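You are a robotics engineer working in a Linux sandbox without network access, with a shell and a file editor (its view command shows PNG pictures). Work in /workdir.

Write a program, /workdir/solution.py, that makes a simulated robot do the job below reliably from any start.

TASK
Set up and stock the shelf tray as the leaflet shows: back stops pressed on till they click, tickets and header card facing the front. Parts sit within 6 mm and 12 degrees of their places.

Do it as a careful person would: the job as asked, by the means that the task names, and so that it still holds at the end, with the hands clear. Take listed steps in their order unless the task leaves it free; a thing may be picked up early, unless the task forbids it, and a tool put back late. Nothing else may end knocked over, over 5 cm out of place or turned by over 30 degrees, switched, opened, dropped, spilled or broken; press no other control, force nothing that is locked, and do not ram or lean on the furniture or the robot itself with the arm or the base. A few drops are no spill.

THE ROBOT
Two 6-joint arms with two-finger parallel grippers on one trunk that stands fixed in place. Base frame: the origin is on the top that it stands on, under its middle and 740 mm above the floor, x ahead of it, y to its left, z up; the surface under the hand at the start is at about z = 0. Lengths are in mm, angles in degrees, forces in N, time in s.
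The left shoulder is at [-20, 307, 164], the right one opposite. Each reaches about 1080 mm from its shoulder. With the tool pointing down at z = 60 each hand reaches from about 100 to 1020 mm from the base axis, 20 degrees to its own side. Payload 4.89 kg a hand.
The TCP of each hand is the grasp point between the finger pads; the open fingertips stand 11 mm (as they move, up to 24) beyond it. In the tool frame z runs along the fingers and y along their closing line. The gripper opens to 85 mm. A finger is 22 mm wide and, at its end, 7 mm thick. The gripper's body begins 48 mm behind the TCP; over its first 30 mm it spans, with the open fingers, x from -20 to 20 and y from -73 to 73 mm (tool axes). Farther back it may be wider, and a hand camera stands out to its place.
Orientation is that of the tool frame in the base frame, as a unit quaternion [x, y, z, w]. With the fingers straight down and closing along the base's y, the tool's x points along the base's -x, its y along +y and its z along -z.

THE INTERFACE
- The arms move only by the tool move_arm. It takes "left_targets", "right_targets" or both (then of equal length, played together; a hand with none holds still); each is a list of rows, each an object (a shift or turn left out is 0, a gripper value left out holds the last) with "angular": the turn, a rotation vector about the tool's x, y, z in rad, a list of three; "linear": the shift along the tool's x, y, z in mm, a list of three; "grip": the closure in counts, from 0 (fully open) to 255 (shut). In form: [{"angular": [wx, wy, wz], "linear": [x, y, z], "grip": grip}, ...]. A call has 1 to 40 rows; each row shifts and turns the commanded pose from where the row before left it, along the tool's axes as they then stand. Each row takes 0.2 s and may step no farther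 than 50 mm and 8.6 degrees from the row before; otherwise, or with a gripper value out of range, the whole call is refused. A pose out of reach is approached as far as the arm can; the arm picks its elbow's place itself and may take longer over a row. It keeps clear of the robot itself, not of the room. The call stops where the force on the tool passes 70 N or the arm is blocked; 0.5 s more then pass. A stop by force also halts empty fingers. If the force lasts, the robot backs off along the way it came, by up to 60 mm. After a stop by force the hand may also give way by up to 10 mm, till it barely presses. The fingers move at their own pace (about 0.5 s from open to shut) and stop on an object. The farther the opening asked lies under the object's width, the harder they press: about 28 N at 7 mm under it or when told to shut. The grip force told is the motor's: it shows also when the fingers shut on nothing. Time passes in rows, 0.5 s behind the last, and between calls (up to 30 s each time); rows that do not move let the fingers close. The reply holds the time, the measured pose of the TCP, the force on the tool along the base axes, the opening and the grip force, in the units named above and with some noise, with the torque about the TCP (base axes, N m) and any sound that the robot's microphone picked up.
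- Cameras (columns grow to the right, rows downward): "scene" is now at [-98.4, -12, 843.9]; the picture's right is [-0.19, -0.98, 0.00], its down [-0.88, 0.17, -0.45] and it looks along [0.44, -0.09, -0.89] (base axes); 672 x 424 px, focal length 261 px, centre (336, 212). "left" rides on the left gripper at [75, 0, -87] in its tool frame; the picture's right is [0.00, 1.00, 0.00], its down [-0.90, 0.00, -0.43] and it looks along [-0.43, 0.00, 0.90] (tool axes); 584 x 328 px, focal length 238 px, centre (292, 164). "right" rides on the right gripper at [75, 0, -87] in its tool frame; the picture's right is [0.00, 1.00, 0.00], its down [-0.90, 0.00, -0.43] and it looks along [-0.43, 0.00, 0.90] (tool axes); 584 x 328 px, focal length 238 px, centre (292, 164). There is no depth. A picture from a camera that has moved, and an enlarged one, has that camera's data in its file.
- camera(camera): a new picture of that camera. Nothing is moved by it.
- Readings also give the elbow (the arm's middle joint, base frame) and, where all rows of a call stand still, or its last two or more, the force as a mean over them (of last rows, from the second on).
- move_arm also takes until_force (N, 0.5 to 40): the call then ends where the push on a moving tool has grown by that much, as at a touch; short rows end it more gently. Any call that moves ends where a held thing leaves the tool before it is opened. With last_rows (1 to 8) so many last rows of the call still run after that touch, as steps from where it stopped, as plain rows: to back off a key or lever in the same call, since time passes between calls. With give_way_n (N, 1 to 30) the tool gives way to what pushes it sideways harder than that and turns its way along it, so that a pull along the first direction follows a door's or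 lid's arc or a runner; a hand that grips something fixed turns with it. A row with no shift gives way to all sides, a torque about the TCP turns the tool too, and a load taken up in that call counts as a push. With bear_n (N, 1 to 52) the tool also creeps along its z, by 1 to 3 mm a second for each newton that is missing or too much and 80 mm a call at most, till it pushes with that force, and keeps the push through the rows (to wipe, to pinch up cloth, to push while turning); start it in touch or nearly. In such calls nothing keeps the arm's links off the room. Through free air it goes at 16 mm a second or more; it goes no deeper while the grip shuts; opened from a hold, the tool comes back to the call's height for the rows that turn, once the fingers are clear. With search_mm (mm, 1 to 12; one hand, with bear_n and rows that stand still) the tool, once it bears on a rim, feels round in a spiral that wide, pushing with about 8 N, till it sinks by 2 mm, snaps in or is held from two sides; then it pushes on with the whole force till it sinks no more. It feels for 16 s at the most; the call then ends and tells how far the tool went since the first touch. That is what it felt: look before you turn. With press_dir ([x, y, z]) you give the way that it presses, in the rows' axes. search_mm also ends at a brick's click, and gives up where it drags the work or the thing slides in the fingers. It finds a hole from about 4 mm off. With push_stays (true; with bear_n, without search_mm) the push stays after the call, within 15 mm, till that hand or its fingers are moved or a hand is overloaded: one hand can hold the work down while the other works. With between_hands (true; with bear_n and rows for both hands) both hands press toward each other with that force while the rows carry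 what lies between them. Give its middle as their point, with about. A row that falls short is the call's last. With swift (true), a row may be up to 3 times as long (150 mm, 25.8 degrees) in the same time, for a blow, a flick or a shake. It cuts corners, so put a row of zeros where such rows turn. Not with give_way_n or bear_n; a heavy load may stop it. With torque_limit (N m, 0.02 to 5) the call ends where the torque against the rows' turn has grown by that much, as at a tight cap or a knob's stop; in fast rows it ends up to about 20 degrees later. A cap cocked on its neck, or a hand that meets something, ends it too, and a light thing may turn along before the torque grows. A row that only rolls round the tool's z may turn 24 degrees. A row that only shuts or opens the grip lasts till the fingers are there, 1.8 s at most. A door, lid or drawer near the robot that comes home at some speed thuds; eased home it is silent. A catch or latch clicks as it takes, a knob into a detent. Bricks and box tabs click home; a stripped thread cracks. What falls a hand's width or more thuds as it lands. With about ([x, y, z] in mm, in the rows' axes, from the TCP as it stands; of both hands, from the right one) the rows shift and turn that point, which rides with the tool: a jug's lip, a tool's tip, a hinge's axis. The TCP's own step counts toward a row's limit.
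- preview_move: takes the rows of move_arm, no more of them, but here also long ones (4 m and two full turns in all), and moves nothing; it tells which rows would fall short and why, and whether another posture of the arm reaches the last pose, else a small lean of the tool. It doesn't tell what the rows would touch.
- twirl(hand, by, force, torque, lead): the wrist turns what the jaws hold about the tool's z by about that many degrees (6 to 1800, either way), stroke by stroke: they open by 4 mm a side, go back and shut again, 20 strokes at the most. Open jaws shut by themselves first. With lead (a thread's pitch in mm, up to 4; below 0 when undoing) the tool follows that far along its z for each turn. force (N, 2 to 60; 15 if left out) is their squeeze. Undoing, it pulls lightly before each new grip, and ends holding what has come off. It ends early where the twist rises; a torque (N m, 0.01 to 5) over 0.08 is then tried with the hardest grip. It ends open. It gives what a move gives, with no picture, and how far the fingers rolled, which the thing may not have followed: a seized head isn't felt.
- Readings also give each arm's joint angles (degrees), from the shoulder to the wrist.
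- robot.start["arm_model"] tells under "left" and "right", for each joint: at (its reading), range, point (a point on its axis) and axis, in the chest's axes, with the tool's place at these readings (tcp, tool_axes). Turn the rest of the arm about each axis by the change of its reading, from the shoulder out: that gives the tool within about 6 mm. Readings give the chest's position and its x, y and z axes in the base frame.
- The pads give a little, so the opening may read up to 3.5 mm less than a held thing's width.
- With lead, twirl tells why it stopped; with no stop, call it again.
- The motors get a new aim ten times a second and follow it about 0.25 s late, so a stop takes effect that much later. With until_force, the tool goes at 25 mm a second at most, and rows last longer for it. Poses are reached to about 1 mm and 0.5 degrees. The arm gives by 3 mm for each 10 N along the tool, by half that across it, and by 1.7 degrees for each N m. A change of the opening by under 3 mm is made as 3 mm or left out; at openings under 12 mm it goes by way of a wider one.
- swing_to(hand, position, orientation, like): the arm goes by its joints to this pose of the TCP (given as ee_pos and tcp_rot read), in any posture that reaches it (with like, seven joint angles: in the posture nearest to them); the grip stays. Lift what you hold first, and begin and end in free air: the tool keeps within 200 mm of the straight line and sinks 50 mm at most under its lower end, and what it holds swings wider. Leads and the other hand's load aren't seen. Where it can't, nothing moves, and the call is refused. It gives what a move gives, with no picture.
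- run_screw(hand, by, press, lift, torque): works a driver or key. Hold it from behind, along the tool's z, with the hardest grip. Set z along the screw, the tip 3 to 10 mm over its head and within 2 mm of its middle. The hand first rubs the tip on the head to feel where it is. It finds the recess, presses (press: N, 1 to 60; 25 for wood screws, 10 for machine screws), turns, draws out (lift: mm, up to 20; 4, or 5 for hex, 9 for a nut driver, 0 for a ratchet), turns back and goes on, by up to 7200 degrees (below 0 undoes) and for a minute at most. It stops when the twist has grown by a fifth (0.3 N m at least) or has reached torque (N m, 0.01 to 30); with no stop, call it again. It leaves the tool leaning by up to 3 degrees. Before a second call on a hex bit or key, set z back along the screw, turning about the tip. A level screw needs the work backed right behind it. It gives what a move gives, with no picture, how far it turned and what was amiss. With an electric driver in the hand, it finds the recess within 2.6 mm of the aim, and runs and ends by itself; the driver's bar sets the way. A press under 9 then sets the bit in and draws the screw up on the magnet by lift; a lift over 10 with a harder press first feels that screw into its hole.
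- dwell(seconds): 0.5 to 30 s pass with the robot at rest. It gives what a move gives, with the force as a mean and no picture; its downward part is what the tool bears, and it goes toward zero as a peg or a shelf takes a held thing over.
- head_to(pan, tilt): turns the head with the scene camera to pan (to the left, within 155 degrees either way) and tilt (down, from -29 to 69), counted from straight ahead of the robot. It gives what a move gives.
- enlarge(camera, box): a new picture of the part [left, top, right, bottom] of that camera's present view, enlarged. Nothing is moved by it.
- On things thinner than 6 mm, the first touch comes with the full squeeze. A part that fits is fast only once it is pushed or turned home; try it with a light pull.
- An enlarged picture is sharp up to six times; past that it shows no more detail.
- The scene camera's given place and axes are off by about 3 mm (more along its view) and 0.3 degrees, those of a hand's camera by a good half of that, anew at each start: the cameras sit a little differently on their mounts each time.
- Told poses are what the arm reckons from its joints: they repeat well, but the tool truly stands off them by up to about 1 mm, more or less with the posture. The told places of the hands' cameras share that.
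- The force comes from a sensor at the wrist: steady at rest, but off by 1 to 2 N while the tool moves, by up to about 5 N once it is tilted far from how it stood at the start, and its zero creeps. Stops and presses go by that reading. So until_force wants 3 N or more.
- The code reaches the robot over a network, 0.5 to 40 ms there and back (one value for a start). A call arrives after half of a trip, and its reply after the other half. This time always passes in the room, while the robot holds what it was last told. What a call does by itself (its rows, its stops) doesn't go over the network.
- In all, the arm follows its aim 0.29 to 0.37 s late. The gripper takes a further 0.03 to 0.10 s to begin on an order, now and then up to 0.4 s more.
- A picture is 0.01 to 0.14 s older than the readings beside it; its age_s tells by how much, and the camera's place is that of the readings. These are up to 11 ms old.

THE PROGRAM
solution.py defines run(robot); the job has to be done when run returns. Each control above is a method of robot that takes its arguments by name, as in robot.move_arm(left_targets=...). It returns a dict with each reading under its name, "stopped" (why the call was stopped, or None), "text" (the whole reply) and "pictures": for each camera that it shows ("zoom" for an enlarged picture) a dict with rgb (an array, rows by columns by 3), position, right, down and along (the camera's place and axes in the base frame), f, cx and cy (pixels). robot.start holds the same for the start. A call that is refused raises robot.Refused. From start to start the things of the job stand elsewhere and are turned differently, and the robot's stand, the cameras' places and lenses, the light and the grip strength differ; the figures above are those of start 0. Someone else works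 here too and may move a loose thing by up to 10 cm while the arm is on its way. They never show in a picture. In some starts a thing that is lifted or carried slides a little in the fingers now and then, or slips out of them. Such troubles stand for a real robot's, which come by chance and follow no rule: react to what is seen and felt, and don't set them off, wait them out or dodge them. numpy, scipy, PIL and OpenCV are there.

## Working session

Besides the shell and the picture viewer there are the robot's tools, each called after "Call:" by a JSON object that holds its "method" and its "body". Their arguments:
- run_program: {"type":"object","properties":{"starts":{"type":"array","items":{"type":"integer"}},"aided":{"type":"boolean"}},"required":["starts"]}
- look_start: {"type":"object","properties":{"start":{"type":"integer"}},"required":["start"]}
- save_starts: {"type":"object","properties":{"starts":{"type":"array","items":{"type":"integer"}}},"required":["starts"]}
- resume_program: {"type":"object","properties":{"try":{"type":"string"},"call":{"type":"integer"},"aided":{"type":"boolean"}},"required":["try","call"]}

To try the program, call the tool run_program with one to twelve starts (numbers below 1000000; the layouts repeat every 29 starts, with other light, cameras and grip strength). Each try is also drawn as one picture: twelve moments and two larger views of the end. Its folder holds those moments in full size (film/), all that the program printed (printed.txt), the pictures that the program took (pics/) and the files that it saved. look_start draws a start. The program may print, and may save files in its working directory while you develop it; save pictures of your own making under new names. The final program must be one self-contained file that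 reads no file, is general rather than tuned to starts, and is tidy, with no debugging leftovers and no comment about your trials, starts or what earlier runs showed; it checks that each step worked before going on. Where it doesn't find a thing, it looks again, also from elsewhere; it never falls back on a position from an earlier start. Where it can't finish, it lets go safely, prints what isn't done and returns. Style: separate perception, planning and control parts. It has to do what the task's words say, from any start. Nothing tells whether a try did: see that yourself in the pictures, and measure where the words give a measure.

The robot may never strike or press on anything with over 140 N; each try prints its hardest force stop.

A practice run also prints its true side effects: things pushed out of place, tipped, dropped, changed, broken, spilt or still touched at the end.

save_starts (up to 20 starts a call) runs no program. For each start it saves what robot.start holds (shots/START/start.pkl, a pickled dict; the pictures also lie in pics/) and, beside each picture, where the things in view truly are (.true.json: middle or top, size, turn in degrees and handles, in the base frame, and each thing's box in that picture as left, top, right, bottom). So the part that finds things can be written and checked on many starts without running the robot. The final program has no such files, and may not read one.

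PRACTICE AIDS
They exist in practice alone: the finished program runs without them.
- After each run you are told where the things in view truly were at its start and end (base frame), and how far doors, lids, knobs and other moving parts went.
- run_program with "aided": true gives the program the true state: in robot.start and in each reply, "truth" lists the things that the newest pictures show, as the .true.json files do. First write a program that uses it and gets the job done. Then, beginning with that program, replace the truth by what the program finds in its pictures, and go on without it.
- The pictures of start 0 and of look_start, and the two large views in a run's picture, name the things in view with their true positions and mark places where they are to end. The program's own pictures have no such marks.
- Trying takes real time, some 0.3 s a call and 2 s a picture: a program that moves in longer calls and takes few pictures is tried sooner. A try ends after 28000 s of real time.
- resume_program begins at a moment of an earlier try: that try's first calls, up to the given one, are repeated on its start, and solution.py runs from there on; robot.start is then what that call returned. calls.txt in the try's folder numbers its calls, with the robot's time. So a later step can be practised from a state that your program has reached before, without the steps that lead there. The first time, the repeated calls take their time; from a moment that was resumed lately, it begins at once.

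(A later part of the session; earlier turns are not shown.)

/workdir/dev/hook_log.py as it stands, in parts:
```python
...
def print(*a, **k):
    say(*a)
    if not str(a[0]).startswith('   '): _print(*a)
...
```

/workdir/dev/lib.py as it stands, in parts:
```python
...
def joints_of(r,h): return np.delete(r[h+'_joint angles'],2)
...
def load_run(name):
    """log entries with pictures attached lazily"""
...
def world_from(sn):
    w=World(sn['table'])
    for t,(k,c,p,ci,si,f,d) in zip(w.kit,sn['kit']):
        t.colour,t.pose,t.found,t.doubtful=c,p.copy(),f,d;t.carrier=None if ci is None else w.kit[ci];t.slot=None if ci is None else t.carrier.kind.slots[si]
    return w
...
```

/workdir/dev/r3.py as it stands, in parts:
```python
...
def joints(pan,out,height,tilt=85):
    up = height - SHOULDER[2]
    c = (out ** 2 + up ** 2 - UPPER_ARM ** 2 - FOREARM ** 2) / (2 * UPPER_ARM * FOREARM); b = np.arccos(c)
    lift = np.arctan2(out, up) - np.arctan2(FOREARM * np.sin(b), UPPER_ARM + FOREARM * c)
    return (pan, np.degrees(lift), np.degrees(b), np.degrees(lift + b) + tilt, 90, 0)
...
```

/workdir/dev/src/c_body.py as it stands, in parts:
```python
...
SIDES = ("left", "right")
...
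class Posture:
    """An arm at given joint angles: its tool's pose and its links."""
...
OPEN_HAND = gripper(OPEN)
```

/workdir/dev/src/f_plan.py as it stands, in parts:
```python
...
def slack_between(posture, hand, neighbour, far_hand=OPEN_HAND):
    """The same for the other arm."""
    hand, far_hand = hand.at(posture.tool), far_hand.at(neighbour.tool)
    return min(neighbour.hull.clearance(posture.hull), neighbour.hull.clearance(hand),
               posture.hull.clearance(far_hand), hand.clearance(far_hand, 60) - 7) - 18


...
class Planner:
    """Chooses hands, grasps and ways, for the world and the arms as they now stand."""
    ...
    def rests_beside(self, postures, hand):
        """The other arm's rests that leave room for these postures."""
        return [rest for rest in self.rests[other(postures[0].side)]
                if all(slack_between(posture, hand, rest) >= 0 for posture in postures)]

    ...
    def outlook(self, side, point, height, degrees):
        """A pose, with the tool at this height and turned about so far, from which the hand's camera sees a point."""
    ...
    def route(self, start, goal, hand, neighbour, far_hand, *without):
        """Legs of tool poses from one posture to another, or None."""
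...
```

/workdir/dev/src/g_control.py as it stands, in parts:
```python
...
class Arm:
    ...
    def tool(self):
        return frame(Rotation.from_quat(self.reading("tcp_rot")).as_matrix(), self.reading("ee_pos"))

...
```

```bash
cd /workdir/dev; cat hook_log.py lib.py sum.py; grep -n "calibr\|aim\|inspect\|Setback\|fallen" ../runs/028_start15/trace.txt | cut -c1-190 | head -70
```

```text
# ---------------------------------------------------------------- dev logging
import pickle, sys, traceback, re
LOG, EVENTS = [], []
def _tag(depth=2):
    f = sys._getframe(depth); tag = []
    while f and len(tag) < 7:
        if f.f_code.co_name not in ('play', 'do_step', 'run', 'call', '<module>', '<listcomp>', '<lambda>', 'w', '<genexpr>', 'follow', 'go'): tag.append(f.f_code.co_name)
        if f.f_code.co_name == 'run': break
        f = f.f_back
    return '<'.join(tag)
class Spy:
    def __init__(s, robot):
        s._r, s.start, s.Refused, s.n, s.truth, s.state = robot, robot.start, robot.Refused, 0, robot.start.get('truth'), dict(robot.start)
    def __getattr__(s, name):
        def call(**kw):
            r = getattr(s._r, name)(**kw); s.n += 1; tag = _tag()
            if 'truth' in r: s.truth = r['truth']
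            if 'left_ee_pos' in r: s.state = {k: v for k, v in r.items() if k not in ('pictures', 'truth')}
            e = dict(n=s.n, name=name, tag=tag, state=s.state, truth=r.get('truth'), kw={k: v for k, v in kw.items() if not k.endswith('targets')}, side=next((k[:-8] for k in kw if k.endswith('targets')), kw.get('camera')))
            if r.get('pictures'):
                e['pic'] = {k: v for k, v in list(r['pictures'].values())[0].items() if k != 'rgb'}; e['world'] = snap()
            LOG.append(e)
            if name == 'move_arm':
                h = e['side']; extra = ' '.join(l for l in r['text'].split('\n') if not l.startswith(('t:', 'left', 'right', 'chest', 'head', 'stopped')))
                st = re.sub(r'stopped in row (\d+).*changed by as much.*', r'TOUCH\1', r['stopped'] or '')
                say(f"#{s.n} t{r['t']:.0f} {h[0]} {tag} {r[h+'_ee_pos']} F{r[h+'_force']} T{r[h+'_torque']} g{r[h+'_finger_gap']}/{r[h+'_grasp_force']}", st[:110], extra[:250])
            return r
        return call
LINES = []
_print = print
def say(*a): LINES.append(' '.join(map(str, a)))
def print(*a, **k):
    say(*a)
    if not str(a[0]).startswith('   '): _print(*a)
def snap():
    w = JOB.world if JOB else None
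    if w is None: return None
    ks = w.kit
    return dict(table=w.table, kit=[(t.kind.name, t.colour, t.pose.copy(), ks.index(t.carrier) if t.carrier else None, t.carrier.kind.slots.index(t.slot) if t.carrier else None, t.found, t.doubtful) for t in ks],
                holds={h: (ks.index(a.hold.part), a.hold.pose.copy()) for h, a in JOB.arms.items() if a.hold}, lenses={k: (l.trust, l.error, l.gains, l.table_seen) for k, l in JOB.cameras.lenses.items()})
_refine, _presence, _search, _calibrate = refine, presence, search, calibrate
def refine(views, world, thing, reach):
    f = _refine(views, world, thing, reach); t = _tag()
    if 'orient' not in t: say('   fit', t, thing.name, f.pose[:3, 3].round(1), round(heading(f.pose), 2), 'moved', (inverse(thing.pose) @ f.pose)[:2, 3].round(1), round(heading(inverse(thing.pose) @ f.pose), 1), 'sup %.2f' % f.support, f.count, f.doubt.round(2))
    return f
def presence(views, world, thing):
    f = _presence(views, world, thing); say('   presence', _tag(), thing.name, '%.2f/%.2f' % (f.share, f.looks)); return f
def search(sights, skin, kind, *a, **k):
    f = _search(sights, skin, kind, *a, **k); say('   search', kind.name, f.pose[:3, 3].round(), round(heading(f.pose)), '%.2f/%.2f' % (f.share, f.looks)); return f
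def calibrate(views, *a):
    r = _calibrate(views, *a); say('   calibrated', len(views), r and (r[0].round(2), r[1][:3, 3].round(1), round(heading(r[1]), 2))); return r
_touch, _fit_fallen, _orient = Job.touch, fit_fallen, orient_by_print
def touch(job, arm, pose, above, force):
    r = _touch(job, arm, pose, above, force); d = inverse(pose) @ arm.tool @ arm.hold.pose; say('   short %.1f' % r, d[:2, 3].round(1), np.degrees(rotation_vector(d)).round(1)); return r
Job.touch = touch
def fit_fallen(views, world, part, pose):
    sp, sup = _fit_fallen(views, world, part, pose); say('   fallen', part.name, len(views), sp.pose[:3, 3].round(1), 'up', sp.pose[:3, 2].round(2), 'head', round(heading(sp.pose)), sp.carrier and sp.carrier.name, 'sup %.2f' % sup); return sp, sup
def orient_by_print(views, world, part):
    r = _orient(views, world, part); say('   print', part.name, len(views), 'votes', r, 'head', round(heading(part.pose)), 'up %.2f' % part.pose[2, 2]); return r
_pick = Job.carry_out
def w(job, c):
    say('== CARRY', f'(after #{job.arms["left"].robot.n})', c.part.name, c.pick.side, c.put.side, 'cost %.1f' % c.cost, 'from', c.part.pose[:3, 3].round(), 'to', c.spot.pose[:3, 3].round(1), round(heading(c.spot.pose)), c.spot.carrier and c.spot.carrier.name, 'grasp', c.pick.grasp.tool[:3, 3].round(), c.pick.grasp.tool[:3, 2].round(2), c.pick.grasp.width)
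    _pick(job, c)
Job.carry_out = w
JOB = None
def run(robot):
    global JOB
    JOB = Job(Spy(robot))
    try: globals().get('MAIN', Job.run)(JOB)
    except Exception: say(traceback.format_exc()); _print(traceback.format_exc()[-400:])
    finally:
        open('trace.txt', 'w').write('\n'.join(LINES) + '\n')
        pickle.dump(dict(log=LOG, end=snap(), start={k: v for k, v in robot.start.items() if k != 'pictures'}), open('log.pkl', 'wb'))
import glob,os
_D=os.path.dirname(os.path.abspath(__file__))
exec(compile(''.join(open(f).read() for f in sorted(glob.glob(_D+'/src/*.py'))),'solution','exec'))
import pickle,json,time,sys
def start(s): return pickle.load(open(f'{_D}/../shots/{s}/start.pkl','rb'))
def truth(s):
    return json.load(open(f'{_D}/../shots/{s}/pics/000_scene.true.json'))['things']
def tool_of(r,h): return frame(Rotation.from_quat(r[h+'_tcp_rot']).as_matrix(),r[h+'_ee_pos'])
def joints_of(r,h): return np.delete(r[h+'_joint angles'],2)
from PIL import Image
def load_run(name):
    """log entries with pictures attached lazily"""
    d=f'{_D}/../runs/{name}'; R=pickle.load(open(d+'/log.pkl','rb'))
    files=sorted((f for f in glob.glob(d+'/pics/*.png') if not os.path.basename(f).startswith('000_')),key=lambda f:int(os.path.basename(f).split('_')[0]))
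    P=[e for e in R['log'] if 'pic' in e]
    if len(files)==len(P):
        for e,f in zip(P,files): e['file']=f
    else:
        for e,f in zip(P,files): e['file']=f
        print('picture count differs',len(files),len(P))
    R['pics']=P
    return R
def pic(e):
    p=dict(e['pic']); p['rgb']=np.array(Image.open(e['file']).convert('RGB')); return p
def robot_of(st):
    P=[Posture(h,joints_of(st,h)) for h in SIDES]
    return Boxes.joined([MAST_FOOT]+[gripper(round(st[h+'_finger_gap'])).at(tool_of(st,h)) for h in SIDES]), Balls.joined([MAST]+[p.links for p in P])
NAMES={'back stop':(STOP,'orange'),'lane divider':(DIVIDER,'grey'),'front fence':(FENCE,'grey'),'mini liner carton':(CARTON,'purple'),'cotton swab carton':(CARTON,'green'),'fabric plaster carton':(CARTON,'red'),'header card':(HEADER,'teal'),**{c+' price ticket':(TICKET,c) for c in COLOURS},
 'shelf tray plate':(PLATE,'grey'),'shelf tray leaflet':(LEAFLET,'grey'),'ticket card box':(STOCK_BOX,'yellow'),'card holder':(HOLDERS[0],'wood'),'divider holder':(HOLDERS[1],'wood'),'fence holder':(HOLDERS[2],'wood'),'ticket holder':(HOLDERS[3],'wood')}
def true_pose(t):
    T=shift(*t['centre'])@turn(Z,t['yaw'])@turn(X,t['tilt'])
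    if NAMES[t['name']][0] in (PLATE,LEAFLET,STOCK_BOX)+HOLDERS: T[2,3]=0
    return T
def merged(lists):
    th=[]
    for t in (t for l in lists for t in l):
        if t['name'] in NAMES and not any(u['name']==t['name'] and np.linalg.norm(np.array(u['centre'])-t['centre'])<20 for u in th): th.append(t)
    return th
def compare(world,th,quiet=False):
    out=[];worst=0
    for t in th:
        k,c=NAMES[t['name']];T=true_pose(t)
        m=min((x for x in world.things if x.kind is k and x.colour==c),key=lambda x:np.linalg.norm(x.pose[:3,3]-T[:3,3]),default=None)
        if m is None: out.append(f'MISS {c} {k.name}');continue
        d=np.linalg.norm(m.pose[:3,3]-T[:3,3]); a=min(difference(m.pose@turn(Z,f),T)[1] for f in ((0,) if k in (PLATE,LEAFLET) else (0,180)))
        if d>5 or a>5 or not quiet: out.append(f"{'BAD ' if d>8 or a>8 else ''}{m.name.replace(' ','_')}:{d:.0f}/{a:.0f}")
    return ' '.join(out)
def draw(view,things,scale=1):
    im=cv2.resize(view.rgb,None,fx=scale,fy=scale,interpolation=cv2.INTER_CUBIC).copy()
    for t in things:
        for body in t.kind.shape.bodies:
            for a,b,_,_ in convex_edges(body):
                p,s=view.project(apply(t.pose,[a,b]))
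                if s.min()>0.02 and np.abs(p).max()<5000: cv2.line(im,tuple((p[0]*scale*4-2).astype(int)),tuple((p[1]*scale*4-2).astype(int)),(0,255,255),1,cv2.LINE_AA,2)
    return im
def views_of(R,entries,errors=False):
    L={c:Lens(0.25 if c=='scene' else 1.0,R['errors'][c] if errors else np.zeros(6)) for c in ('scene','left','right')}
    for e in R['pics']:
        if e['pic']['f']<345 and ('survey' in e['tag'] or 'calib' in e['tag']): View(pic(e),L[e['side']],*robot_of(e['state'])).balance()
    return [View(pic(e),L[e['side']],*robot_of(e['state'])) for e in entries]
PAL=dict(table=(90,60,40),wood=(230,170,60),grey=(220,220,220),orange=(255,110,0),red=(255,0,40),purple=(160,60,255),green=(0,220,0),teal=(0,200,220),yellow=(255,255,0))
def classes(v): return sum(v.member([c])[...,None]*np.array(PAL[c]) for c in PAINTS).astype(np.uint8)
def world_from(sn):
    w=World(sn['table'])
    for t,(k,c,p,ci,si,f,d) in zip(w.kit,sn['kit']):
        t.colour,t.pose,t.found,t.doubtful=c,p.copy(),f,d;t.carrier=None if ci is None else w.kit[ci];t.slot=None if ci is None else t.carrier.kind.slots[si]
    return w
def view_at(e,sn=None):
    sn=sn or e['world'];B,A=robot_of(e['state']);w=world_from(sn)
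    if e['world']: B=Boxes.joined([B]+[w.kit[i].kind.shape.boxes.at(tool_of(e['state'],h)@p) for h,(i,p) in e['world']['holds'].items()])
    return View(pic(e),Lens(*sn['lenses'][e['side']]),B,A)
"""Judges runs by the truth at their last call, and lists what was out of the ordinary."""
from lib import *
import re
for d in sorted(glob.glob(f'/workdir/runs/{sys.argv[1]}_start*'),key=lambda d:int(d.split('start')[1])):
    L=open(d+'/trace.txt').read().split('\n');out=[];cur=None
    for l in L:
        m=re.match(r'== CARRY \(after (#\d+)\) (.*?) (left|right) (left|right) .*\] -?\d+ (.*?) grasp',l)
        if m: cur=[f"{m[1]} {m[2].split()[-1]}{'' if m[5]=='plate' else '>'}{'H' if m[3]!=m[4] else ''}"];out.append(cur)
        elif l.startswith('   short'): cur.append(l.split()[1])
        elif l.startswith('Setback'): cur.append('['+l[9:75]+']')
        elif l.startswith('   fallen'): (cur or []).append('{'+re.sub(r'\s+',' ',l[10:])+'}')
        elif re.search('leant|crack|Traceback',l): out.append([l[:8],l[-90:],''])
        elif l.startswith('#') and 'find_again<inspect' in l and cur and cur[-1]!='ALARM': cur.append('ALARM')
    print(os.path.basename(d),len(out),'carries;',' | '.join(' '.join(c) for c in out if len(c)!=2 or 'H' in c[0] or not re.fullmatch(r'-?[0-9.]+',c[1]) or float(c[1])>2.5),'=>',L[-2][:80])
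45:#36 t120 r travel<look_from<calibrate [379.0, -356.7, 686.3] F[0.3, -0.7, 0.1] T[0.1, 0.06, -0.02] g85.3/0.1  
46:#37 t126 l travel<look_from<calibrate [348.7, -66.6, 230.5] F[0.4, 0.1, 0.0] T[0.0, 0.04, 0.01] g85.3/0.1  
47:#39 t133 l travel<look_from<calibrate [196.2, -65.8, 231.2] F[-0.1, 0.0, 0.0] T[0.0, -0.03, 0.0] g85.3/0.1  
48:#41 t137 l travel<look_from<calibrate [273.1, -95.0, 130.4] F[-0.2, 0.0, 0.5] T[-0.02, -0.03, 0.01] g85.3/0.1  
49:#43 t143 l travel<look_from<calibrate [272.7, -38.0, 129.8] F[0.2, -0.3, 0.0] T[0.04, 0.01, 0.01] g85.3/0.0  
50:   calibrated 4 (array([-1.19,  1.18,  0.81, -0.2 , -0.03, -0.01]), array([275.3, -67.4,   0. ]), np.float64(8.02))
51:   calibrated 0 None
62:   fit measure<take_aim<put<carry_out plate [275.3 -67.1   0. ] 7.93 moved [0.1 0.3] -0.1 sup 0.73 882 [0.14 0.17 0.12]
80:   fit measure<take_aim<put<carry_out plate [275.1 -67.1   0. ] 8.05 moved [-0.1  0.2] 0.1 sup 0.75 983 [0.13 0.14 0.1 ]
112:   fit measure<take_aim<put<carry_out plate [274.9 -67.3   0. ] 8.04 moved [-0.3  0. ] 0.0 sup 0.73 913 [0.13 0.14 0.11]
128:#106 t300 l travel<look_from<inspect [242.3, -119.4, 200.3] F[-0.1, 0.2, 0.0] T[-0.01, -0.01, 0.0] g85.3/0.0  
129:#108 t307 l travel<look_from<inspect [308.6, -14.6, 199.0] F[-0.6, -0.5, 0.2] T[0.06, -0.1, 0.0] g85.3/0.0  
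130:   fit measure<inspect plate [275.  -67.1   0. ] 8.01 moved [-0.1  0.2] -0.0 sup 0.71 2832 [0.1  0.09 0.07]
131:   fit measure<inspect plate [275.  -67.1   0. ] 8.01 moved [0. 0.] 0.0 sup 0.00 0 [99. 99. 99.]
132:   fit inspect back stop [348.1 -56.5  47.9] 9.09 moved [-0.2 -0.3] 1.1 sup 0.50 360 [0.31 0.3  1.04]
133:   fit inspect back stop [201.5 -77.   47.9] 9.79 moved [ 0.  -0.2] 1.8 sup 0.46 360 [0.32 0.31 1.04]
134:   fit inspect back stop [274.8 -66.8  47.9] 10.91 moved [-0.1 -0.2] 2.9 sup 0.41 380 [0.41 0.37 1.1 ]
144:   fit measure<take_aim<put<carry_out plate [275.7 -67.6   0. ] 8.13 moved [ 0.7 -0.6] 0.1 sup 0.73 1102 [0.13 0.11 0.09]
159:   fit measure<take_aim<put<carry_out plate [275.5 -68.1   0. ] 8.0 moved [ 0.2 -0.8] -0.0 sup 0.74 921 [0.14 0.12 0.09]
174:   fit measure<take_aim<put<carry_out plate [275.3 -67.4   0. ] 7.98 moved [ 0.2 -0. ] -0.0 sup 0.75 857 [0.14 0.12 0.09]
190:   fit measure<take_aim<put<carry_out plate [275.1 -66.5   0. ] 7.76 moved [0.  1.4] -0.2 sup 0.73 893 [0.15 0.12 0.09]
196:#158 t433 l travel<look_from<inspect [308.1, -14.5, 199.4] F[0.2, 0.1, 0.2] T[-0.01, 0.02, -0.01] g85.3/0.0  
197:#160 t439 l travel<look_from<inspect [242.4, -119.3, 200.0] F[0.3, 0.4, 0.2] T[-0.07, 0.04, 0.0] g85.3/0.1  
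198:   fit measure<inspect plate [274.9 -67.3   0. ] 7.92 moved [-0.1 -0.3] -0.0 sup 0.72 2345 [0.11 0.09 0.07]
199:   fit measure<inspect plate [274.9 -67.3   0. ] 7.92 moved [0. 0.] 0.0 sup 0.00 0 [99. 99. 99.]
200:   fit inspect divider [383.6 -43.1  39.5] -82.24 moved [ 0.4 -0.1] -0.2 sup 0.44 202 [0.33 0.8  0.5 ]
201:   fit inspect divider [310.5 -52.7  39.5] -82.21 moved [-1.   0.1] -0.1 sup 0.39 254 [0.31 0.65 0.49]
202:   fit inspect divider [237.2 -63.   39.5] -81.73 moved [-0.9  0.3] 0.3 sup 0.38 254 [0.32 0.66 0.49]
203:   fit inspect divider [163.8 -73.4  39.5] -82.04 moved [-0.8  0.2] 0.0 sup 0.44 217 [0.3  0.66 0.46]
213:Setback: the fence slipped out of the fingers.
223:   fallen fence 3 [474.4 -28.1  26. ] up [-0. -0.  1.] head 96 fence holder sup 0.74
234:   fit measure<take_aim<put<carry_out plate [275.2 -66.8   0. ] 8.07 moved [0.5 0.5] 0.0 sup 0.74 752 [0.14 0.13 0.1 ]
240:#193 t517 l travel<look_from<inspect [241.8, -119.3, 199.5] F[-0.1, 0.1, -0.1] T[-0.02, -0.02, -0.01] g85.3/0.1  
241:#195 t523 l travel<look_from<inspect [308.0, -14.4, 199.8] F[-0.1, -0.2, 0.4] T[0.02, -0.02, -0.01] g85.3/0.0  
242:   fit measure<inspect plate [275.4 -66.9   0. ] 7.99 moved [0.4 0.2] 0.0 sup 0.74 2025 [0.11 0.1  0.07]
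243:   fit measure<inspect plate [275.4 -66.9   0. ] 7.99 moved [0. 0.] 0.0 sup 0.00 0 [99. 99. 99.]
244:   fit inspect fence [ 284.5 -132.8   30. ] -172.23 moved [-0.1  4.5] -0.3 sup 0.41 207 [0.92 0.36 0.29]
245:#197 t530 l travel<look_from<look_at<look_round<find_again<inspect [199.4, 128.0, 686.0] F[0.6, -0.5, 0.0] T[0.06, 0.08, 0.02] g85.3/0.0  
246:#198 t533 r travel<look_from<look_at<look_round<find_again<inspect [162.2, -306.8, 299.1] F[0.5, -0.8, 0.6] T[0.13, 0.04, -0.01] g85.3/0.0  
247:#200 t538 r travel<look_from<look_at<look_round<find_again<inspect [378.7, -357.6, 686.5] F[0.6, 0.1, 0.4] T[-0.03, 0.08, -0.02] g85.3/0.0  
248:#201 t542 l travel<look_from<look_at<look_round<find_again<inspect [212.6, -128.2, 220.3] F[0.0, 0.2, 0.9] T[-0.04, 0.01, 0.01] g85.3/0.0  
249:#203 t546 l travel<look_from<look_at<look_round<find_again<inspect [296.1, -198.7, 220.1] F[-0.4, 0.1, 0.3] T[-0.02, -0.06, 0.0] g85.3/0.1  
250:#205 t554 l travel<look_from<look_at<look_round<find_again<inspect [319.6, -66.3, 220.6] F[0.3, -0.2, 0.4] T[0.02, 0.05, -0.02] g85.3/0.0  
251:   fit measure<measure_round<find_again<inspect plate [275.6 -67.2   0. ] 8.0 moved [ 0.2 -0.4] 0.0 sup 0.70 4374 [0.09 0.08 0.06]
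252:   fit measure<measure_round<find_again<inspect ticket holder [ 254.5 -361.4    0. ] -91.82 moved [2.7 2.2] -0.0 sup 0.31 954 [0.25 0.43 0.21]
254:#208 t560 l travel<look_from<look_at<pin_down<find_again<inspect [332.1, -129.2, 170.3] F[-0.4, -0.1, 0.8] T[0.0, -0.04, 0.0] g85.3/0.0  
255:#210 t564 l travel<look_from<look_at<pin_down<find_again<inspect [259.5, -86.9, 169.7] F[0.1, -0.1, 0.7] T[0.0, 0.01, 0.0] g85.3/0.0  
256:#212 t569 l travel<look_from<look_at<pin_down<find_again<inspect [260.5, -169.2, 169.7] F[0.2, 0.5, 0.6] T[-0.09, 0.04, -0.01] g85.3/0.2  
257:   fallen fence 3 [ 284.5 -128.8   30. ] up [ 0. -0.  1.] head -172 plate sup 0.39
279:   fit measure<take_aim<put<carry_out plate [275.6 -67.1   0. ] 8.05 moved [-0.   0.1] 0.1 sup 0.72 756 [0.16 0.16 0.11]
295:   fit measure<take_aim<put<carry_out plate [275.6 -67.3   0. ] 7.96 moved [-1.4  0. ] -0.0 sup 0.75 555 [0.18 0.25 0.15]
312:   fit measure<take_aim<put<carry_out plate [276.4 -64.7   0. ] 8.1 moved [1.3 2.1] 0.1 sup 0.76 516 [0.21 0.18 0.16]
321:#265 t705 r travel<look_from<inspect [200.8, -126.5, 686.4] F[0.5, -0.5, -0.5] T[0.08, 0.08, -0.01] g47.6/0.0  
322:#266 t713 l travel<look_from<inspect [310.1, -12.2, 200.0] F[0.0, 0.0, 0.9] T[0.0, 0.01, 0.0] g85.3/0.2  
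323:#268 t719 l travel<look_from<inspect [243.8, -117.3, 200.9] F[0.5, 0.1, 0.7] T[-0.02, 0.08, 0.01] g85.3/0.1  
324:   fit measure<inspect plate [275.3 -66.6   0. ] 8.23 moved [-1.4 -1.8] 0.1 sup 0.74 1525 [0.14 0.11 0.08]
325:#270 t729 l travel<look_from<inspect [227.4, 111.5, 675.3] F[0.3, -0.2, 0.5] T[0.02, 0.04, -0.01] g85.3/0.1  
326:#271 t730 l travel<look_from<inspect [200.3, 126.7, 686.5] F[0.4, -0.3, 0.5] T[0.05, 0.06, -0.02] g85.3/0.0  
327:#272 t734 r travel<look_from<inspect [228.5, -25.0, 200.1] F[0.1, 0.0, 0.7] T[0.03, 0.02, -0.02] g85.3/0.2  
328:#274 t740 r travel<look_from<inspect [321.1, -108.4, 200.3] F[0.1, -0.1, 0.2] T[0.02, 0.01, 0.01] g85.3/0.0  
329:   fit measure<inspect plate [278.5 -66.8   0. ] 8.01 moved [ 3.1 -0.7] -0.2 sup 0.64 1506 [0.17 0.11 0.08]
330:   fit inspect purple carton [ 204.2 -109.4   56. ] 7.41 moved [-3.9  0.8] -0.6 sup 0.46 404 [0.25 0.26 0.68]
331:#276 t742 r travel<look_from<look_at<look_round<find_again<inspect [243.8, -171.2, 220.1] F[0.7, 0.2, 0.2] T[-0.01, 0.11, -0.01] g85.3/0.0  
332:#278 t747 r travel<look_from<look_at<look_round<find_again<inspect [136.8, -109.4, 219.1] F[0.4, 0.1, 0.1] T[-0.01, 0.05, 0.0] g85.3/0.1  
333:#280 t752 r travel<look_from<look_at<look_round<find_again<inspect [243.9, -48.3, 220.2] F[-0.4, -0.5, 0.2] T[0.06, -0.09, -0.03] g85.3/0.1  
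334:   fit measure<measure_round<find_again<inspect plate [277.2 -67.7   0. ] 7.92 moved [-1.4 -0.7] -0.1 sup 0.61 2431 [0.13 0.11 0.08]
335:   fit measure<measure_round<find_again<inspect ticket holder [ 254.6 -362.6    0. ] -91.87 moved [2.7 2.6] -0.2 sup 0.32 479 [0.4  0.57 0.31]
337:#283 t758 r travel<look_from<look_at<pin_down<find_again<inspect [178.1, -70.1, 169.9] F[0.1, -0.1, 1.2] T[0.03, 0.01, -0.01] g85.3/0.1  
338:#285 t762 r travel<look_from<look_at<pin_down<find_again<inspect [178.1, -152.3, 170.0] F[1.2, 0.4, 0.4] T[-0.03, 0.17, 0.01] g85.3/0.1  
339:#287 t768 r travel<look_from<look_at<pin_down<find_again<inspect [250.2, -111.9, 169.7] F[-0.2, -0.8, 0.5] T[0.09, -0.06, -0.01] g85.3/0.0  
```

```bash
cd /workdir/dev; cat > /tmp/a.py <<'E'
import sys; sys.path.insert(0,'/workdir/dev')
from lib import *
R=load_run('028_start15')
e=[e for e in R['pics'] if e['n']==44][0]
w=world_from(e['world']); st=e['state']
P={h:Posture(h,joints_of(st,h)) for h in SIDES}
pl=Planner(w,P); print(pl.pans,{h:[r.joints[0] for r in pl.rests[h]] for h in SIDES},P['left'].joints,P['right'].joints)
for h,d in ((230,0),(230,180),(130,90),(130,270)):
    o=pl.outlook('right',w.plate.position,h,d)
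    print(h,d,o and o.tool[:3,3].round(), o and o.joints.round())
    if o:
        for rest in pl.rests_beside([o],OPEN_HAND):
            a=pl.route(P['left'],rest,OPEN_HAND,P['right'],OPEN_HAND); b=pl.route(P['right'],o,OPEN_HAND,rest,OPEN_HAND)
            print('  rest',rest.joints[0],a is not None,b is not None, round(slack_between(rest,OPEN_HAND,P['right']),1))
E
python3 /tmp/a.py; sed -n 1,200p src/c_body.py
```

```text
{'left': [np.float64(-169.4), np.float64(169.6)], 'right': [np.float64(-169.4), np.float64(-13.4)]} {'left': [np.float64(0.0), np.float64(40.0), np.float64(80.0)], 'right': [np.float64(-135.0), np.float64(-90.0), np.float64(-62.0), np.float64(-45.0), np.float64(-13.0)]} [ 49.6   7.8 115.2 123.   89.8 -40.2] [-13.4  -0.2  30.3  30.2  89.7  -0.5]
230 0 None None
230 180 None None
130 90 None None
130 270 None None


# =====================================================================================
# THE ROBOT'S BODY. The left arm mirrors the right one; joints are the six that move.
# =====================================================================================

SIDES = ("left", "right")
MIRROR = np.diag([1.0, -1.0, 1.0, 1.0])
SHOULDER = np.array([60.0, -420.0, 164.0])
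UPPER_ARM, FOREARM, WRIST_OFFSET, WRIST, HAND = 425.0, 392.0, 134.0, 100.0, 242.0
JOINT_RANGES = np.array([(-170, 170), (-95, 112), (2, 164), (-66, 273), (-170, 170), (-175, 175)])
OPEN = 85.2
CAMERA_MOUNT = frame(np.array([(0, 1, 0), (-0.9027, 0, -0.4302), (-0.4302, 0, 0.9027)]).T, (75, 0, -87.5))


def other(side):
    return SIDES[side == "left"]


def mirrored(side, pose):
    return MIRROR @ pose @ MIRROR if side == "left" else pose


def base_of(side):
    return mirrored(side, frame(position=SHOULDER))[:3, 3]


class Balls:
    """A set of spheres."""

    def __init__(self, centres, radii):
        self.centres, self.radii = centres, radii

    @classmethod
    def along(cls, *links):
        """Spheres along (start, end, radius, count) links."""
        return cls(np.concatenate([np.linspace(a, b, count) for a, b, _, count in links]),
                   np.concatenate([np.full(count, radius) for _, _, radius, count in links]))

    @classmethod
    def joined(cls, sets):
        return cls(np.concatenate([s.centres for s in sets]), np.concatenate([s.radii for s in sets]))

    def __getitem__(self, rows):
        return Balls(self.centres[rows], self.radii[rows])

    def clearance(self, other):
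        if isinstance(other, Boxes):
            return (other.distance(self.centres) - self.radii).min()
        return (np.linalg.norm(self.centres[:, None] - other.centres, axis=2)
                - self.radii[:, None] - other.radii).min()

    def hide(self, points, eye, margin=0.0):
        """Which points cannot be seen from the eye."""
        lengths = np.linalg.norm(points - eye, axis=1)
        depths = np.clip(unit(points - eye) @ (self.centres - eye).T, 0, lengths[:, None])
        return (((self.centres - eye) ** 2).sum(1) - depths ** 2 < (self.radii + margin) ** 2).any(1)


MAST = Balls.along(((-15, 0, 94), (-175, 0, 820), 20, 30))
TRUNK = Balls.joined([MAST, Balls(np.array([(-135.0, 0, 850)]), np.array([75.0]))])
MAST_FOOT = Boxes.spanning((-105, 73, -25, 25, 88, 109), (-48, 48, -48, 48, 0, 60), (-35, 35, -35, 35, 60, 88))


def link_spheres():
    """An arm's spheres, as steps from the shoulder: up, aside, and along upper arm, forearm, wrist and hand."""
    up, aside, upper, fore, wrist, down = np.eye(6)
    root, elbow = WRIST_OFFSET * aside, UPPER_ARM * upper
    fore_end = elbow + FOREARM * fore
    hinge = fore_end + WRIST_OFFSET * aside
    flange = hinge + WRIST * wrist
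    return Balls.along(
        (-150 * up, 20 * up, 62, 5), (40 * aside, 160 * aside, 60, 5),
        (root - 5 * upper, root + elbow + 10 * upper, 54, 13), (elbow + 27 * aside, elbow + 150 * aside, 58, 4),
        (elbow + 7 * aside - 25 * fore, elbow + 7 * aside + 90 * fore, 60, 4),
        (elbow + 7 * aside + 130 * fore, fore_end + 7 * aside, 42, 9), (fore_end - 13 * aside, hinge, 42, 5),
        (hinge - 12 * wrist, flange + 10 * wrist, 42, 5), (flange - 20 * down, flange + 80 * down, 42, 5))


class Posture:
    """An arm at given joint angles: its tool's pose and its links."""

    SPHERES = link_spheres()
    ROOT, SHOULDER, BEYOND, FOREARM, WRIST = slice(0, 23), slice(5, 11), slice(11, None), slice(27, 37), slice(40, None)
    HULL_RADII = np.maximum(SPHERES.radii, np.repeat((71, 0, 81.5, 0, 68, 0), (3, 7, 13, 4, 23, 5)))     # the links' covers

    def __init__(self, side, joints):
        self.side, self.joints = side, np.asarray(joints, float)
        pan, lift, bend, pitch, lean, _ = np.radians(self.joints)
        ahead, aside = np.array([(np.cos(pan), np.sin(pan), 0), (-np.sin(pan), np.cos(pan), 0)])
        upper, fore, wrist, above = (np.sin(a) * ahead + np.cos(a) * Z for a in (
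            lift, lift + bend, lift + bend - pitch + np.pi / 2, lift + bend - pitch))
        down = -above * np.sin(lean) + aside * np.cos(lean)
        steps = np.array([Z, aside, upper, fore, wrist, down])
        tcp = SHOULDER + np.array([0, WRIST_OFFSET, UPPER_ARM, FOREARM, WRIST, HAND]) @ steps
        tool = frame(np.column_stack([-wrist, np.cross(wrist, down), down]), tcp)
        self.tool = mirrored(side, tool @ turn(Z, self.joints[5]))
        self.links = Balls((SHOULDER + self.SPHERES.centres @ steps) * (1, -1 if side == "left" else 1, 1),
                           self.SPHERES.radii)
        self.hull = Balls(self.links.centres, self.HULL_RADII)

    @classmethod
    def reaching(cls, side, pose):
        """The elbow-up posture that puts the tool there, or None."""
        pose = mirrored(side, pose)
        down = pose[:3, 2]
        flange = pose[:3, 3] - HAND * down - SHOULDER
        radius = np.hypot(*flange[:2])
        if radius < WRIST_OFFSET + 10:
            return None
        pan = np.arctan2(flange[1], flange[0]) - np.arcsin(WRIST_OFFSET / radius)
        ahead, aside = np.array([(np.cos(pan), np.sin(pan), 0), (-np.sin(pan), np.cos(pan), 0)])
        wrist = unit(np.cross(down, aside))
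        out, up = (flange - WRIST * wrist) @ ahead, (flange - WRIST * wrist)[2]
        cosine = (out ** 2 + up ** 2 - UPPER_ARM ** 2 - FOREARM ** 2) / (2 * UPPER_ARM * FOREARM)
        if abs(cosine) > 0.97 or abs(down @ aside) > 0.93:
            return None
        bend = np.arccos(cosine)
        lift = np.arctan2(out, up) - np.arctan2(FOREARM * np.sin(bend), UPPER_ARM + FOREARM * cosine)
        joints = np.degrees([(pan + np.pi) % (2 * np.pi) - np.pi, lift, bend,
                             lift + bend - np.arctan2(-wrist[2], wrist @ ahead), np.arccos(down @ aside),
                             np.arctan2(pose[:3, 0] @ np.cross(wrist, down), -pose[:3, 0] @ wrist)])
        if (joints < JOINT_RANGES[:, 0] + 4).any() or (joints > JOINT_RANGES[:, 1] - 4).any():
            return None
        return cls(side, joints)


def fingertip(gap):
    """How far the fingertips stand beyond the TCP."""
    return np.interp(gap, (5, 25, 45, 65, 85), (24.1, 23.6, 21.6, 17.7, 10.9))


@functools.lru_cache(maxsize=None)
def gripper(gap):
    """The gripper's boxes in the tool's frame."""
    tip, inner = fingertip(gap), gap / 2
    spans = [(-20, 20, -42, 42, -103, -49), (-35, 35, -35, 35, -140, -103),
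             (-55, -31, -15, 15, -120, -84), (30, 98, -14, 14, -118, -82)]
    for half, near, far, back, front in ((11, inner, inner + 7, tip - 37.5, tip),
                                         (8, inner + 5, inner + 13.5, tip - 37.5, tip - 6.5),
                                         (14, inner + 5, inner + 22, tip - 45, tip - 26),
                                         (14, inner + 5, inner + 33, tip - 62, tip - 38),
                                         (18, 20, 63 + gap / 8.5, -85, tip - 60)):
        spans += [(-half, half, s * near, s * far, back, front) for s in (-1, 1)]
    return Boxes.spanning(*spans)


OPEN_HAND = gripper(OPEN)
```

```bash
cd /workdir/dev; grep -n "CARRY.*divider" ../runs/028_start8/trace.txt | cut -c1-200; awk '/CARRY.*divider/{p=1} /CARRY.*fence/{p=0} p' ../runs/028_start8/trace.txt | grep -v "travel<\|^== \|presence\|measure_round" | cut -c1-170 | head -90
```

```text
141:== CARRY (after #121) divider left left cost 7.8 from [418. 403.  35.] to [175.  255.7  39.5] -120 plate grasp [-20.   0.  28.] [-0.26  0.   -0.97] 4.0
161:== CARRY (after #142) divider left left cost 7.7 from [418. 437.  35.] to [176.1 253.9  39.5] -120 plate grasp [-20.   0.  28.] [-0.26  0.   -0.97] 4.0
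177:== CARRY (after #154) divider left left cost 3.1 from [416. 471.  35.] to [239.5 217.3  39.5] -120 plate grasp [-14.   0.  28.] [ 0.  0. -1.] 4.0
192:== CARRY (after #166) divider left left cost 2.0 from [414. 505.  35.] to [303.9 180.7  39.5] -120 plate grasp [-14.   0.  28.] [ 0.  0. -1.] 4.0
207:== CARRY (after #178) divider left right cost 20.6 from [395. 322.   2.] to [367.9 144.   39.5] 60 plate grasp [-30. -19.   0.] [0. 1. 0.] 55.0
284:== CARRY (after #244) divider right right cost 4.2 from [176. 254.  39.] to [175.8 254.2  39.5] -120 plate grasp [-14.   0.  28.] [ 0.  0. -1.] 4.0
   fit measure<size_up<pick<carry_out divider [419.9 403.1  35.5] -177.31 moved [-0.6 -0.2] -0.1 sup 0.89 93 [0.68 0.11 0.18]
#126 t406 l feel<grip<pick<carry_out [439.3, 404.1, 64.6] F[0.1, -0.8, 0.6] T[0.11, 0.03, 0.04] g16.8/0.2  
#127 t406 l set_gap<take_hold<grip<pick<carry_out [439.3, 404.1, 64.6] F[0.0, -0.5, 0.4] T[0.06, -0.01, 0.02] g4.1/26.0  
#128 t408 l move_by<pick<carry_out [439.0, 404.0, 94.4] F[0.1, -0.8, -0.7] T[0.11, -0.02, 0.02] g4.1/26.3  
Setback: the divider slipped out of the fingers.
   search divider [395. 326.   2.] 17 0.99/5.10
   fallen divider 3 [393.9 323.3   2. ] up [ 0.29 -0.96  0.  ] head -163 None sup 0.46
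   fit measure<size_up<pick<carry_out divider [418.3 437.1  35.5] -177.32 moved [-0.4 -0.1] -0.0 sup 0.89 91 [0.67 0.11 0.18]
#146 t453 l feel<grip<pick<carry_out [437.9, 438.3, 63.7] F[0.0, -0.6, 0.5] T[0.08, 0.0, 0.03] g16.8/0.1  
#147 t454 l set_gap<take_hold<grip<pick<carry_out [437.9, 438.3, 63.7] F[0.4, -0.5, 0.8] T[0.08, 0.04, 0.04] g4.1/25.7  
#148 t456 l move_by<pick<carry_out [437.5, 438.3, 93.0] F[0.1, -1.0, -0.7] T[0.14, -0.01, 0.03] g4.1/26.5  
   fit measure<take_aim<put<carry_out plate [268.1 191.3   0. ] -29.67 moved [-0.2 -0. ] 0.1 sup 0.80 583 [0.16 0.21 0.14]
#151 t464 l feel<touch<touch<lower<put<carry_out [185.3, 271.2, 91.7] F[0.7, -0.5, 0.3] T[0.06, 0.11, 0.04] g4.1/25.7  
#152 t469 l feel<touch<touch<lower<put<carry_out [184.7, 270.2, 69.8] F[0.5, -0.3, 1.2] T[0.03, 0.07, 0.01] g4.1/26.1 TOUCH22 
   short 2.1 [1.2 0.2] [-0.2 -0.6 -0. ]
#153 t470 l set_gap<let_go<put<carry_out [184.4, 271.1, 69.7] F[0.5, -0.1, 0.6] T[0.0, 0.09, 0.04] g14.0/0.0  
#154 t472 l move_by<put<carry_out [184.9, 271.5, 149.5] F[0.4, -0.4, 0.0] T[0.06, 0.07, 0.02] g14.0/0.2  
   fit measure<size_up<pick<carry_out divider [415.8 471.2  35.5] -177.19 moved [ 0.3 -0.2] -0.0 sup 0.89 100 [0.48 0.13 0.2 ]
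#158 t482 l feel<grip<pick<carry_out [429.7, 472.1, 64.7] F[0.1, 0.0, 0.4] T[-0.01, 0.01, 0.02] g16.8/0.1  
#159 t483 l set_gap<take_hold<grip<pick<carry_out [429.7, 472.0, 64.7] F[0.3, 0.0, 1.0] T[-0.02, 0.03, 0.02] g4.1/25.6  
#160 t485 l move_by<pick<carry_out [429.4, 471.8, 94.2] F[-0.1, -0.2, -0.4] T[0.03, -0.03, 0.0] g4.1/26.3  
   fit measure<take_aim<put<carry_out plate [268.  191.5   0. ] -29.72 moved [0.5 0.2] -0.0 sup 0.81 1010 [0.12 0.1  0.07]
#163 t493 l feel<touch<touch<lower<put<carry_out [245.7, 228.5, 92.4] F[0.0, 0.3, 0.1] T[-0.04, 0.0, 0.02] g4.1/25.5  
#164 t498 l feel<touch<touch<lower<put<carry_out [247.0, 230.0, 68.4] F[-0.2, 0.5, 1.6] T[-0.08, 0.04, 0.03] g4.1/25.5 TOUCH25 
   short -0.3 [-0.6  0.1] [-0.1 -0.2 -0.3]
#165 t499 l set_gap<let_go<put<carry_out [247.0, 230.0, 68.3] F[0.4, -0.2, 0.8] T[0.03, 0.06, 0.02] g14.0/0.0  
#166 t502 l move_by<put<carry_out [247.1, 230.2, 148.3] F[-0.2, 0.1, -0.6] T[-0.03, -0.04, 0.0] g14.0/0.1  
   fit measure<size_up<pick<carry_out divider [414.7 505.3  35.5] -177.19 moved [ 0.2 -0.2] 0.0 sup 0.88 100 [0.51 0.13 0.2 ]
#170 t511 l feel<grip<pick<carry_out [429.3, 505.9, 64.1] F[0.0, 0.3, 0.6] T[-0.04, -0.01, 0.03] g16.8/0.0  
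#171 t512 l set_gap<take_hold<grip<pick<carry_out [429.3, 505.9, 64.2] F[0.3, 0.1, 0.8] T[-0.01, 0.03, 0.03] g4.1/26.5  
#172 t514 l move_by<pick<carry_out [429.2, 505.6, 94.3] F[0.2, -0.1, -0.9] T[0.03, 0.02, 0.0] g4.1/26.0  
   fit measure<take_aim<put<carry_out plate [267.1 191.6   0. ] -29.73 moved [-0.4 -0.2] -0.0 sup 0.83 944 [0.12 0.1  0.07]
#175 t522 l feel<touch<touch<lower<put<carry_out [311.1, 193.5, 92.5] F[0.1, 0.1, 0.1] T[-0.02, 0.01, 0.03] g4.1/25.8  
#176 t527 l feel<touch<touch<lower<put<carry_out [311.3, 194.0, 69.8] F[0.6, 0.6, 2.4] T[-0.12, 0.08, 0.03] g4.1/26.0 TOUCH25 
   short 1.7 [-0.6  0.1] [-0.1 -0.2 -0. ]
#177 t528 l set_gap<let_go<put<carry_out [310.4, 194.0, 69.8] F[0.6, 0.5, 0.1] T[-0.08, 0.08, 0.02] g14.0/0.0  
#178 t530 l move_by<put<carry_out [310.8, 193.4, 149.0] F[-0.3, 0.7, -0.2] T[-0.1, -0.03, 0.01] g14.0/0.0  
   fit measure<size_up<pick<carry_out divider [393.6 323.3   2. ] -163.28 moved [ 0.9 -0. ] 0.0 sup 0.95 110 [0.21 0.15 0.26]
#182 t542 l feel<grip<pick<carry_out [422.0, 331.5, 32.2] F[0.3, 0.3, 0.5] T[-0.04, 0.03, 0.01] g67.6/0.1  
#183 t546 l feel<grip<pick<carry_out [422.9, 331.5, 17.5] F[0.2, 0.4, 1.0] T[-0.06, 0.02, 0.02] g67.6/0.2 TOUCH13 
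#184 t546 l grip<pick<carry_out [422.5, 331.5, 20.9] F[0.0, 0.1, -0.2] T[-0.02, 0.0, 0.02] g67.6/0.0  
#185 t548 l set_gap<take_hold<grip<pick<carry_out [422.5, 331.5, 21.0] F[0.3, 0.3, 0.5] T[-0.04, 0.09, 0.02] g54.7/17.3  
#186 t550 l move_by<pick<carry_out [422.1, 331.5, 50.8] F[0.4, 0.1, -0.6] T[0.0, 0.04, 0.01] g54.7/17.3  
#189 t565 r feel<hand_over<carry_out [365.6, 130.2, 318.3] F[-2.1, -1.0, -1.2] T[0.24, -0.18, -0.17] g16.8/0.1  
#190 t566 r set_gap<take_hold<hand_over<carry_out [365.6, 130.1, 318.4] F[-2.1, -0.9, -1.4] T[0.26, -0.18, -0.19] g4.1/26.0  
#191 t567 l set_gap<let_go<hand_over<carry_out [410.1, 163.3, 313.3] F[-1.0, -0.5, -0.1] T[0.02, -0.15, 0.09] g61.2/0.2  
#192 t569 l hand_over<carry_out [409.4, 247.9, 398.8] F[-1.2, -1.0, -0.1] T[0.06, -0.16, 0.11] g61.2/0.0  
   fit measure<take_aim<put<carry_out plate [266.3 192.8   0. ] -30.0 moved [-3.  1.] -0.4 sup 0.81 805 [0.14 0.12 0.08]
#196 t580 r feel<touch<touch<lower<put<carry_out [373.2, 157.9, 90.0] F[-0.3, 0.6, 0.5] T[-0.06, -0.03, 0.02] g4.1/26.3  
#197 t584 r feel<touch<touch<lower<put<carry_out [372.8, 157.9, 80.1] F[0.0, 0.1, 1.1] T[0.03, 0.01, 0.03] g4.1/25.8 TOUCH15 
   short 13.5 [0.1 0.3] [-0.  -0.3 -0.1]
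#198 t586 r move_by<touch<touch<feel_slide<lower<put<carry_out [372.7, 157.8, 97.7] F[-0.1, -0.1, -0.1] T[0.01, 0.01, -0.01] g4.1/26.1  
#199 t587 r feel<touch<touch<feel_slide<lower<put<carry_out [376.7, 155.7, 94.2] F[-0.4, -0.1, 0.4] T[0.03, -0.03, 0.02] g4.1/25.9  
#200 t592 r feel<touch<touch<feel_slide<lower<put<carry_out [377.2, 155.8, 80.2] F[-0.1, 0.2, 1.7] T[-0.02, 0.02, 0.0] g4.1/26.1 TOUCH22 
   short 1.6 [ 0.5 -0. ] [ 0.  -0.2 -0.1]
#201 t593 r move_by<touch<touch<lower<put<carry_out [376.7, 155.1, 87.9] F[-0.3, 0.0, 0.3] T[0.0, -0.04, -0.02] g4.1/26.4  
#202 t594 r feel<touch<touch<lower<put<carry_out [373.0, 157.9, 84.6] F[-0.2, -0.2, 1.0] T[0.04, -0.02, 0.0] g4.1/25.9  
#203 t597 r feel<touch<touch<lower<put<carry_out [373.4, 157.8, 79.5] F[-0.7, -0.5, 1.0] T[0.07, -0.09, 0.02] g4.1/25.7 TOUCH11 
   short 11.3 [ 0.5 -0.2] [ 0.2 -0.7  0.1]
#204 t598 r move_by<touch<touch<lower<put<carry_out [372.6, 157.9, 87.1] F[-0.4, 0.3, 0.1] T[-0.03, -0.04, -0.02] g4.1/26.2  
#205 t599 r feel<touch<touch<lower<put<carry_out [372.0, 156.2, 83.4] F[-0.4, 0.1, 0.3] T[-0.01, -0.04, 0.02] g4.1/25.9  
#206 t602 r feel<touch<touch<lower<put<carry_out [372.8, 155.7, 78.4] F[-0.4, -0.1, 0.3] T[0.03, -0.06, -0.02] g4.1/25.6 TOUCH10 
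   short 10.2 [-0.2 -0.7] [0.2 0.1 0.1]
#207 t603 r move_by<touch<touch<lower<put<carry_out [372.8, 155.7, 86.7] F[-0.3, -0.4, 0.1] T[0.06, -0.02, 0.0] g4.1/26.3  
#208 t604 r feel<touch<touch<lower<put<carry_out [374.1, 159.3, 82.9] F[-0.5, -0.2, 0.8] T[0.04, -0.05, 0.01] g4.1/26.2  
#209 t607 r feel<touch<touch<lower<put<carry_out [374.1, 159.6, 79.5] F[-0.3, 0.3, 0.9] T[0.01, -0.1, 0.03] g4.1/26.3 TOUCH10 
   short 11.3 [ 0.6 -0. ] [ 0.1 -0.6  0.2]
#210 t608 r move_by<touch<touch<lower<put<carry_out [374.3, 159.7, 87.6] F[0.0, -0.1, 0.2] T[0.02, 0.01, -0.02] g4.1/25.6  
#211 t609 r feel<touch<touch<lower<put<carry_out [374.1, 157.0, 82.9] F[-0.4, 0.1, 0.3] T[-0.01, -0.04, 0.02] g4.1/26.2  
#212 t612 r feel<touch<touch<lower<put<carry_out [375.3, 157.5, 79.5] F[-0.4, 0.3, 1.1] T[0.01, -0.07, 0.0] g4.1/25.8 TOUCH10 
   short 11.3 [ 1.2 -0.2] [-0.  -0.6 -0.3]
#213 t613 r move_by<touch<touch<lower<put<carry_out [374.9, 157.0, 87.3] F[0.1, 0.1, 0.5] T[-0.01, 0.02, -0.01] g4.1/25.8  
#214 t614 r feel<touch<touch<lower<put<carry_out [371.2, 158.2, 82.8] F[-0.4, 0.3, 0.7] T[-0.03, -0.05, 0.0] g4.1/26.0  
#215 t617 r feel<touch<touch<lower<put<carry_out [372.5, 159.4, 80.0] F[-0.3, 0.2, 1.2] T[-0.01, -0.03, 0.01] g4.1/25.5 TOUCH9 
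   short 11.8 [ 1.1 -0.3] [ 0.4 -0.   0.2]
#216 t618 r move_by<touch<touch<lower<put<carry_out [372.3, 159.3, 87.3] F[0.1, 0.0, 0.5] T[0.0, 0.02, -0.01] g4.1/26.0  
#217 t619 r feel<touch<touch<lower<put<carry_out [373.9, 155.3, 83.2] F[-0.1, 0.1, 0.5] T[-0.02, 0.01, 0.01] g4.1/26.4  
#218 t623 r feel<touch<touch<lower<put<carry_out [373.3, 155.4, 67.9] F[-0.4, -0.1, 1.0] T[0.02, -0.02, 0.0] g4.1/26.1 TOUCH19 
   short -0.3 [-0.1  0.2] [-0.3 -0.   0.2]
#219 t625 r set_gap<let_go<put<carry_out [373.3, 155.4, 67.9] F[-0.2, 0.3, 0.4] T[-0.04, -0.01, 0.0] g14.0/0.0  
#220 t627 r move_by<put<carry_out [373.2, 155.2, 147.9] F[-0.5, 0.2, 0.5] T[-0.01, -0.05, -0.03] g14.0/0.0  
   fit measure<inspect plate [267.4 191.6   0. ] -29.72 moved [ 1.1 -0.6] 0.3 sup 0.74 2297 [0.11 0.1  0.07]
   fit measure<inspect plate [266.8 192.6   0. ] -30.09 moved [-1.   0.6] -0.4 sup 0.74 2366 [0.11 0.1  0.07]
   fit inspect divider [303.2 180.7  39.5] -120.02 moved [0.6 0.4] 0.1 sup 0.40 508 [0.28 0.37 0.36]
   fit inspect divider [239.1 217.7  39.5] -120.25 moved [0.7 0.5] -0.2 sup 0.40 508 [0.29 0.38 0.34]
   fit inspect divider [173.  252.   39.5] -120.18 moved [4.2 0.2] -0.1 sup 0.30 421 [0.37 0.53 0.36]
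   search divider [ 38. 415.   2.] -127 0.91/0.08
   fallen divider 3 [172.8 261.2  37.7] up [-0.08  0.1  -0.99] head -123 None sup 0.23
   fit inspect divider [368.4 144.8  39.5] 59.37 moved [ 0.5 -0.9] -0.7 sup 0.42 419 [0.3  0.44 0.34]
   fit measure<size_up<pick<carry_out divider [175.4 256.3  39.5] -120.02 moved [-1.6 -1.3] -0.2 sup 0.35 100 [0.4  0.63 0.35]
```

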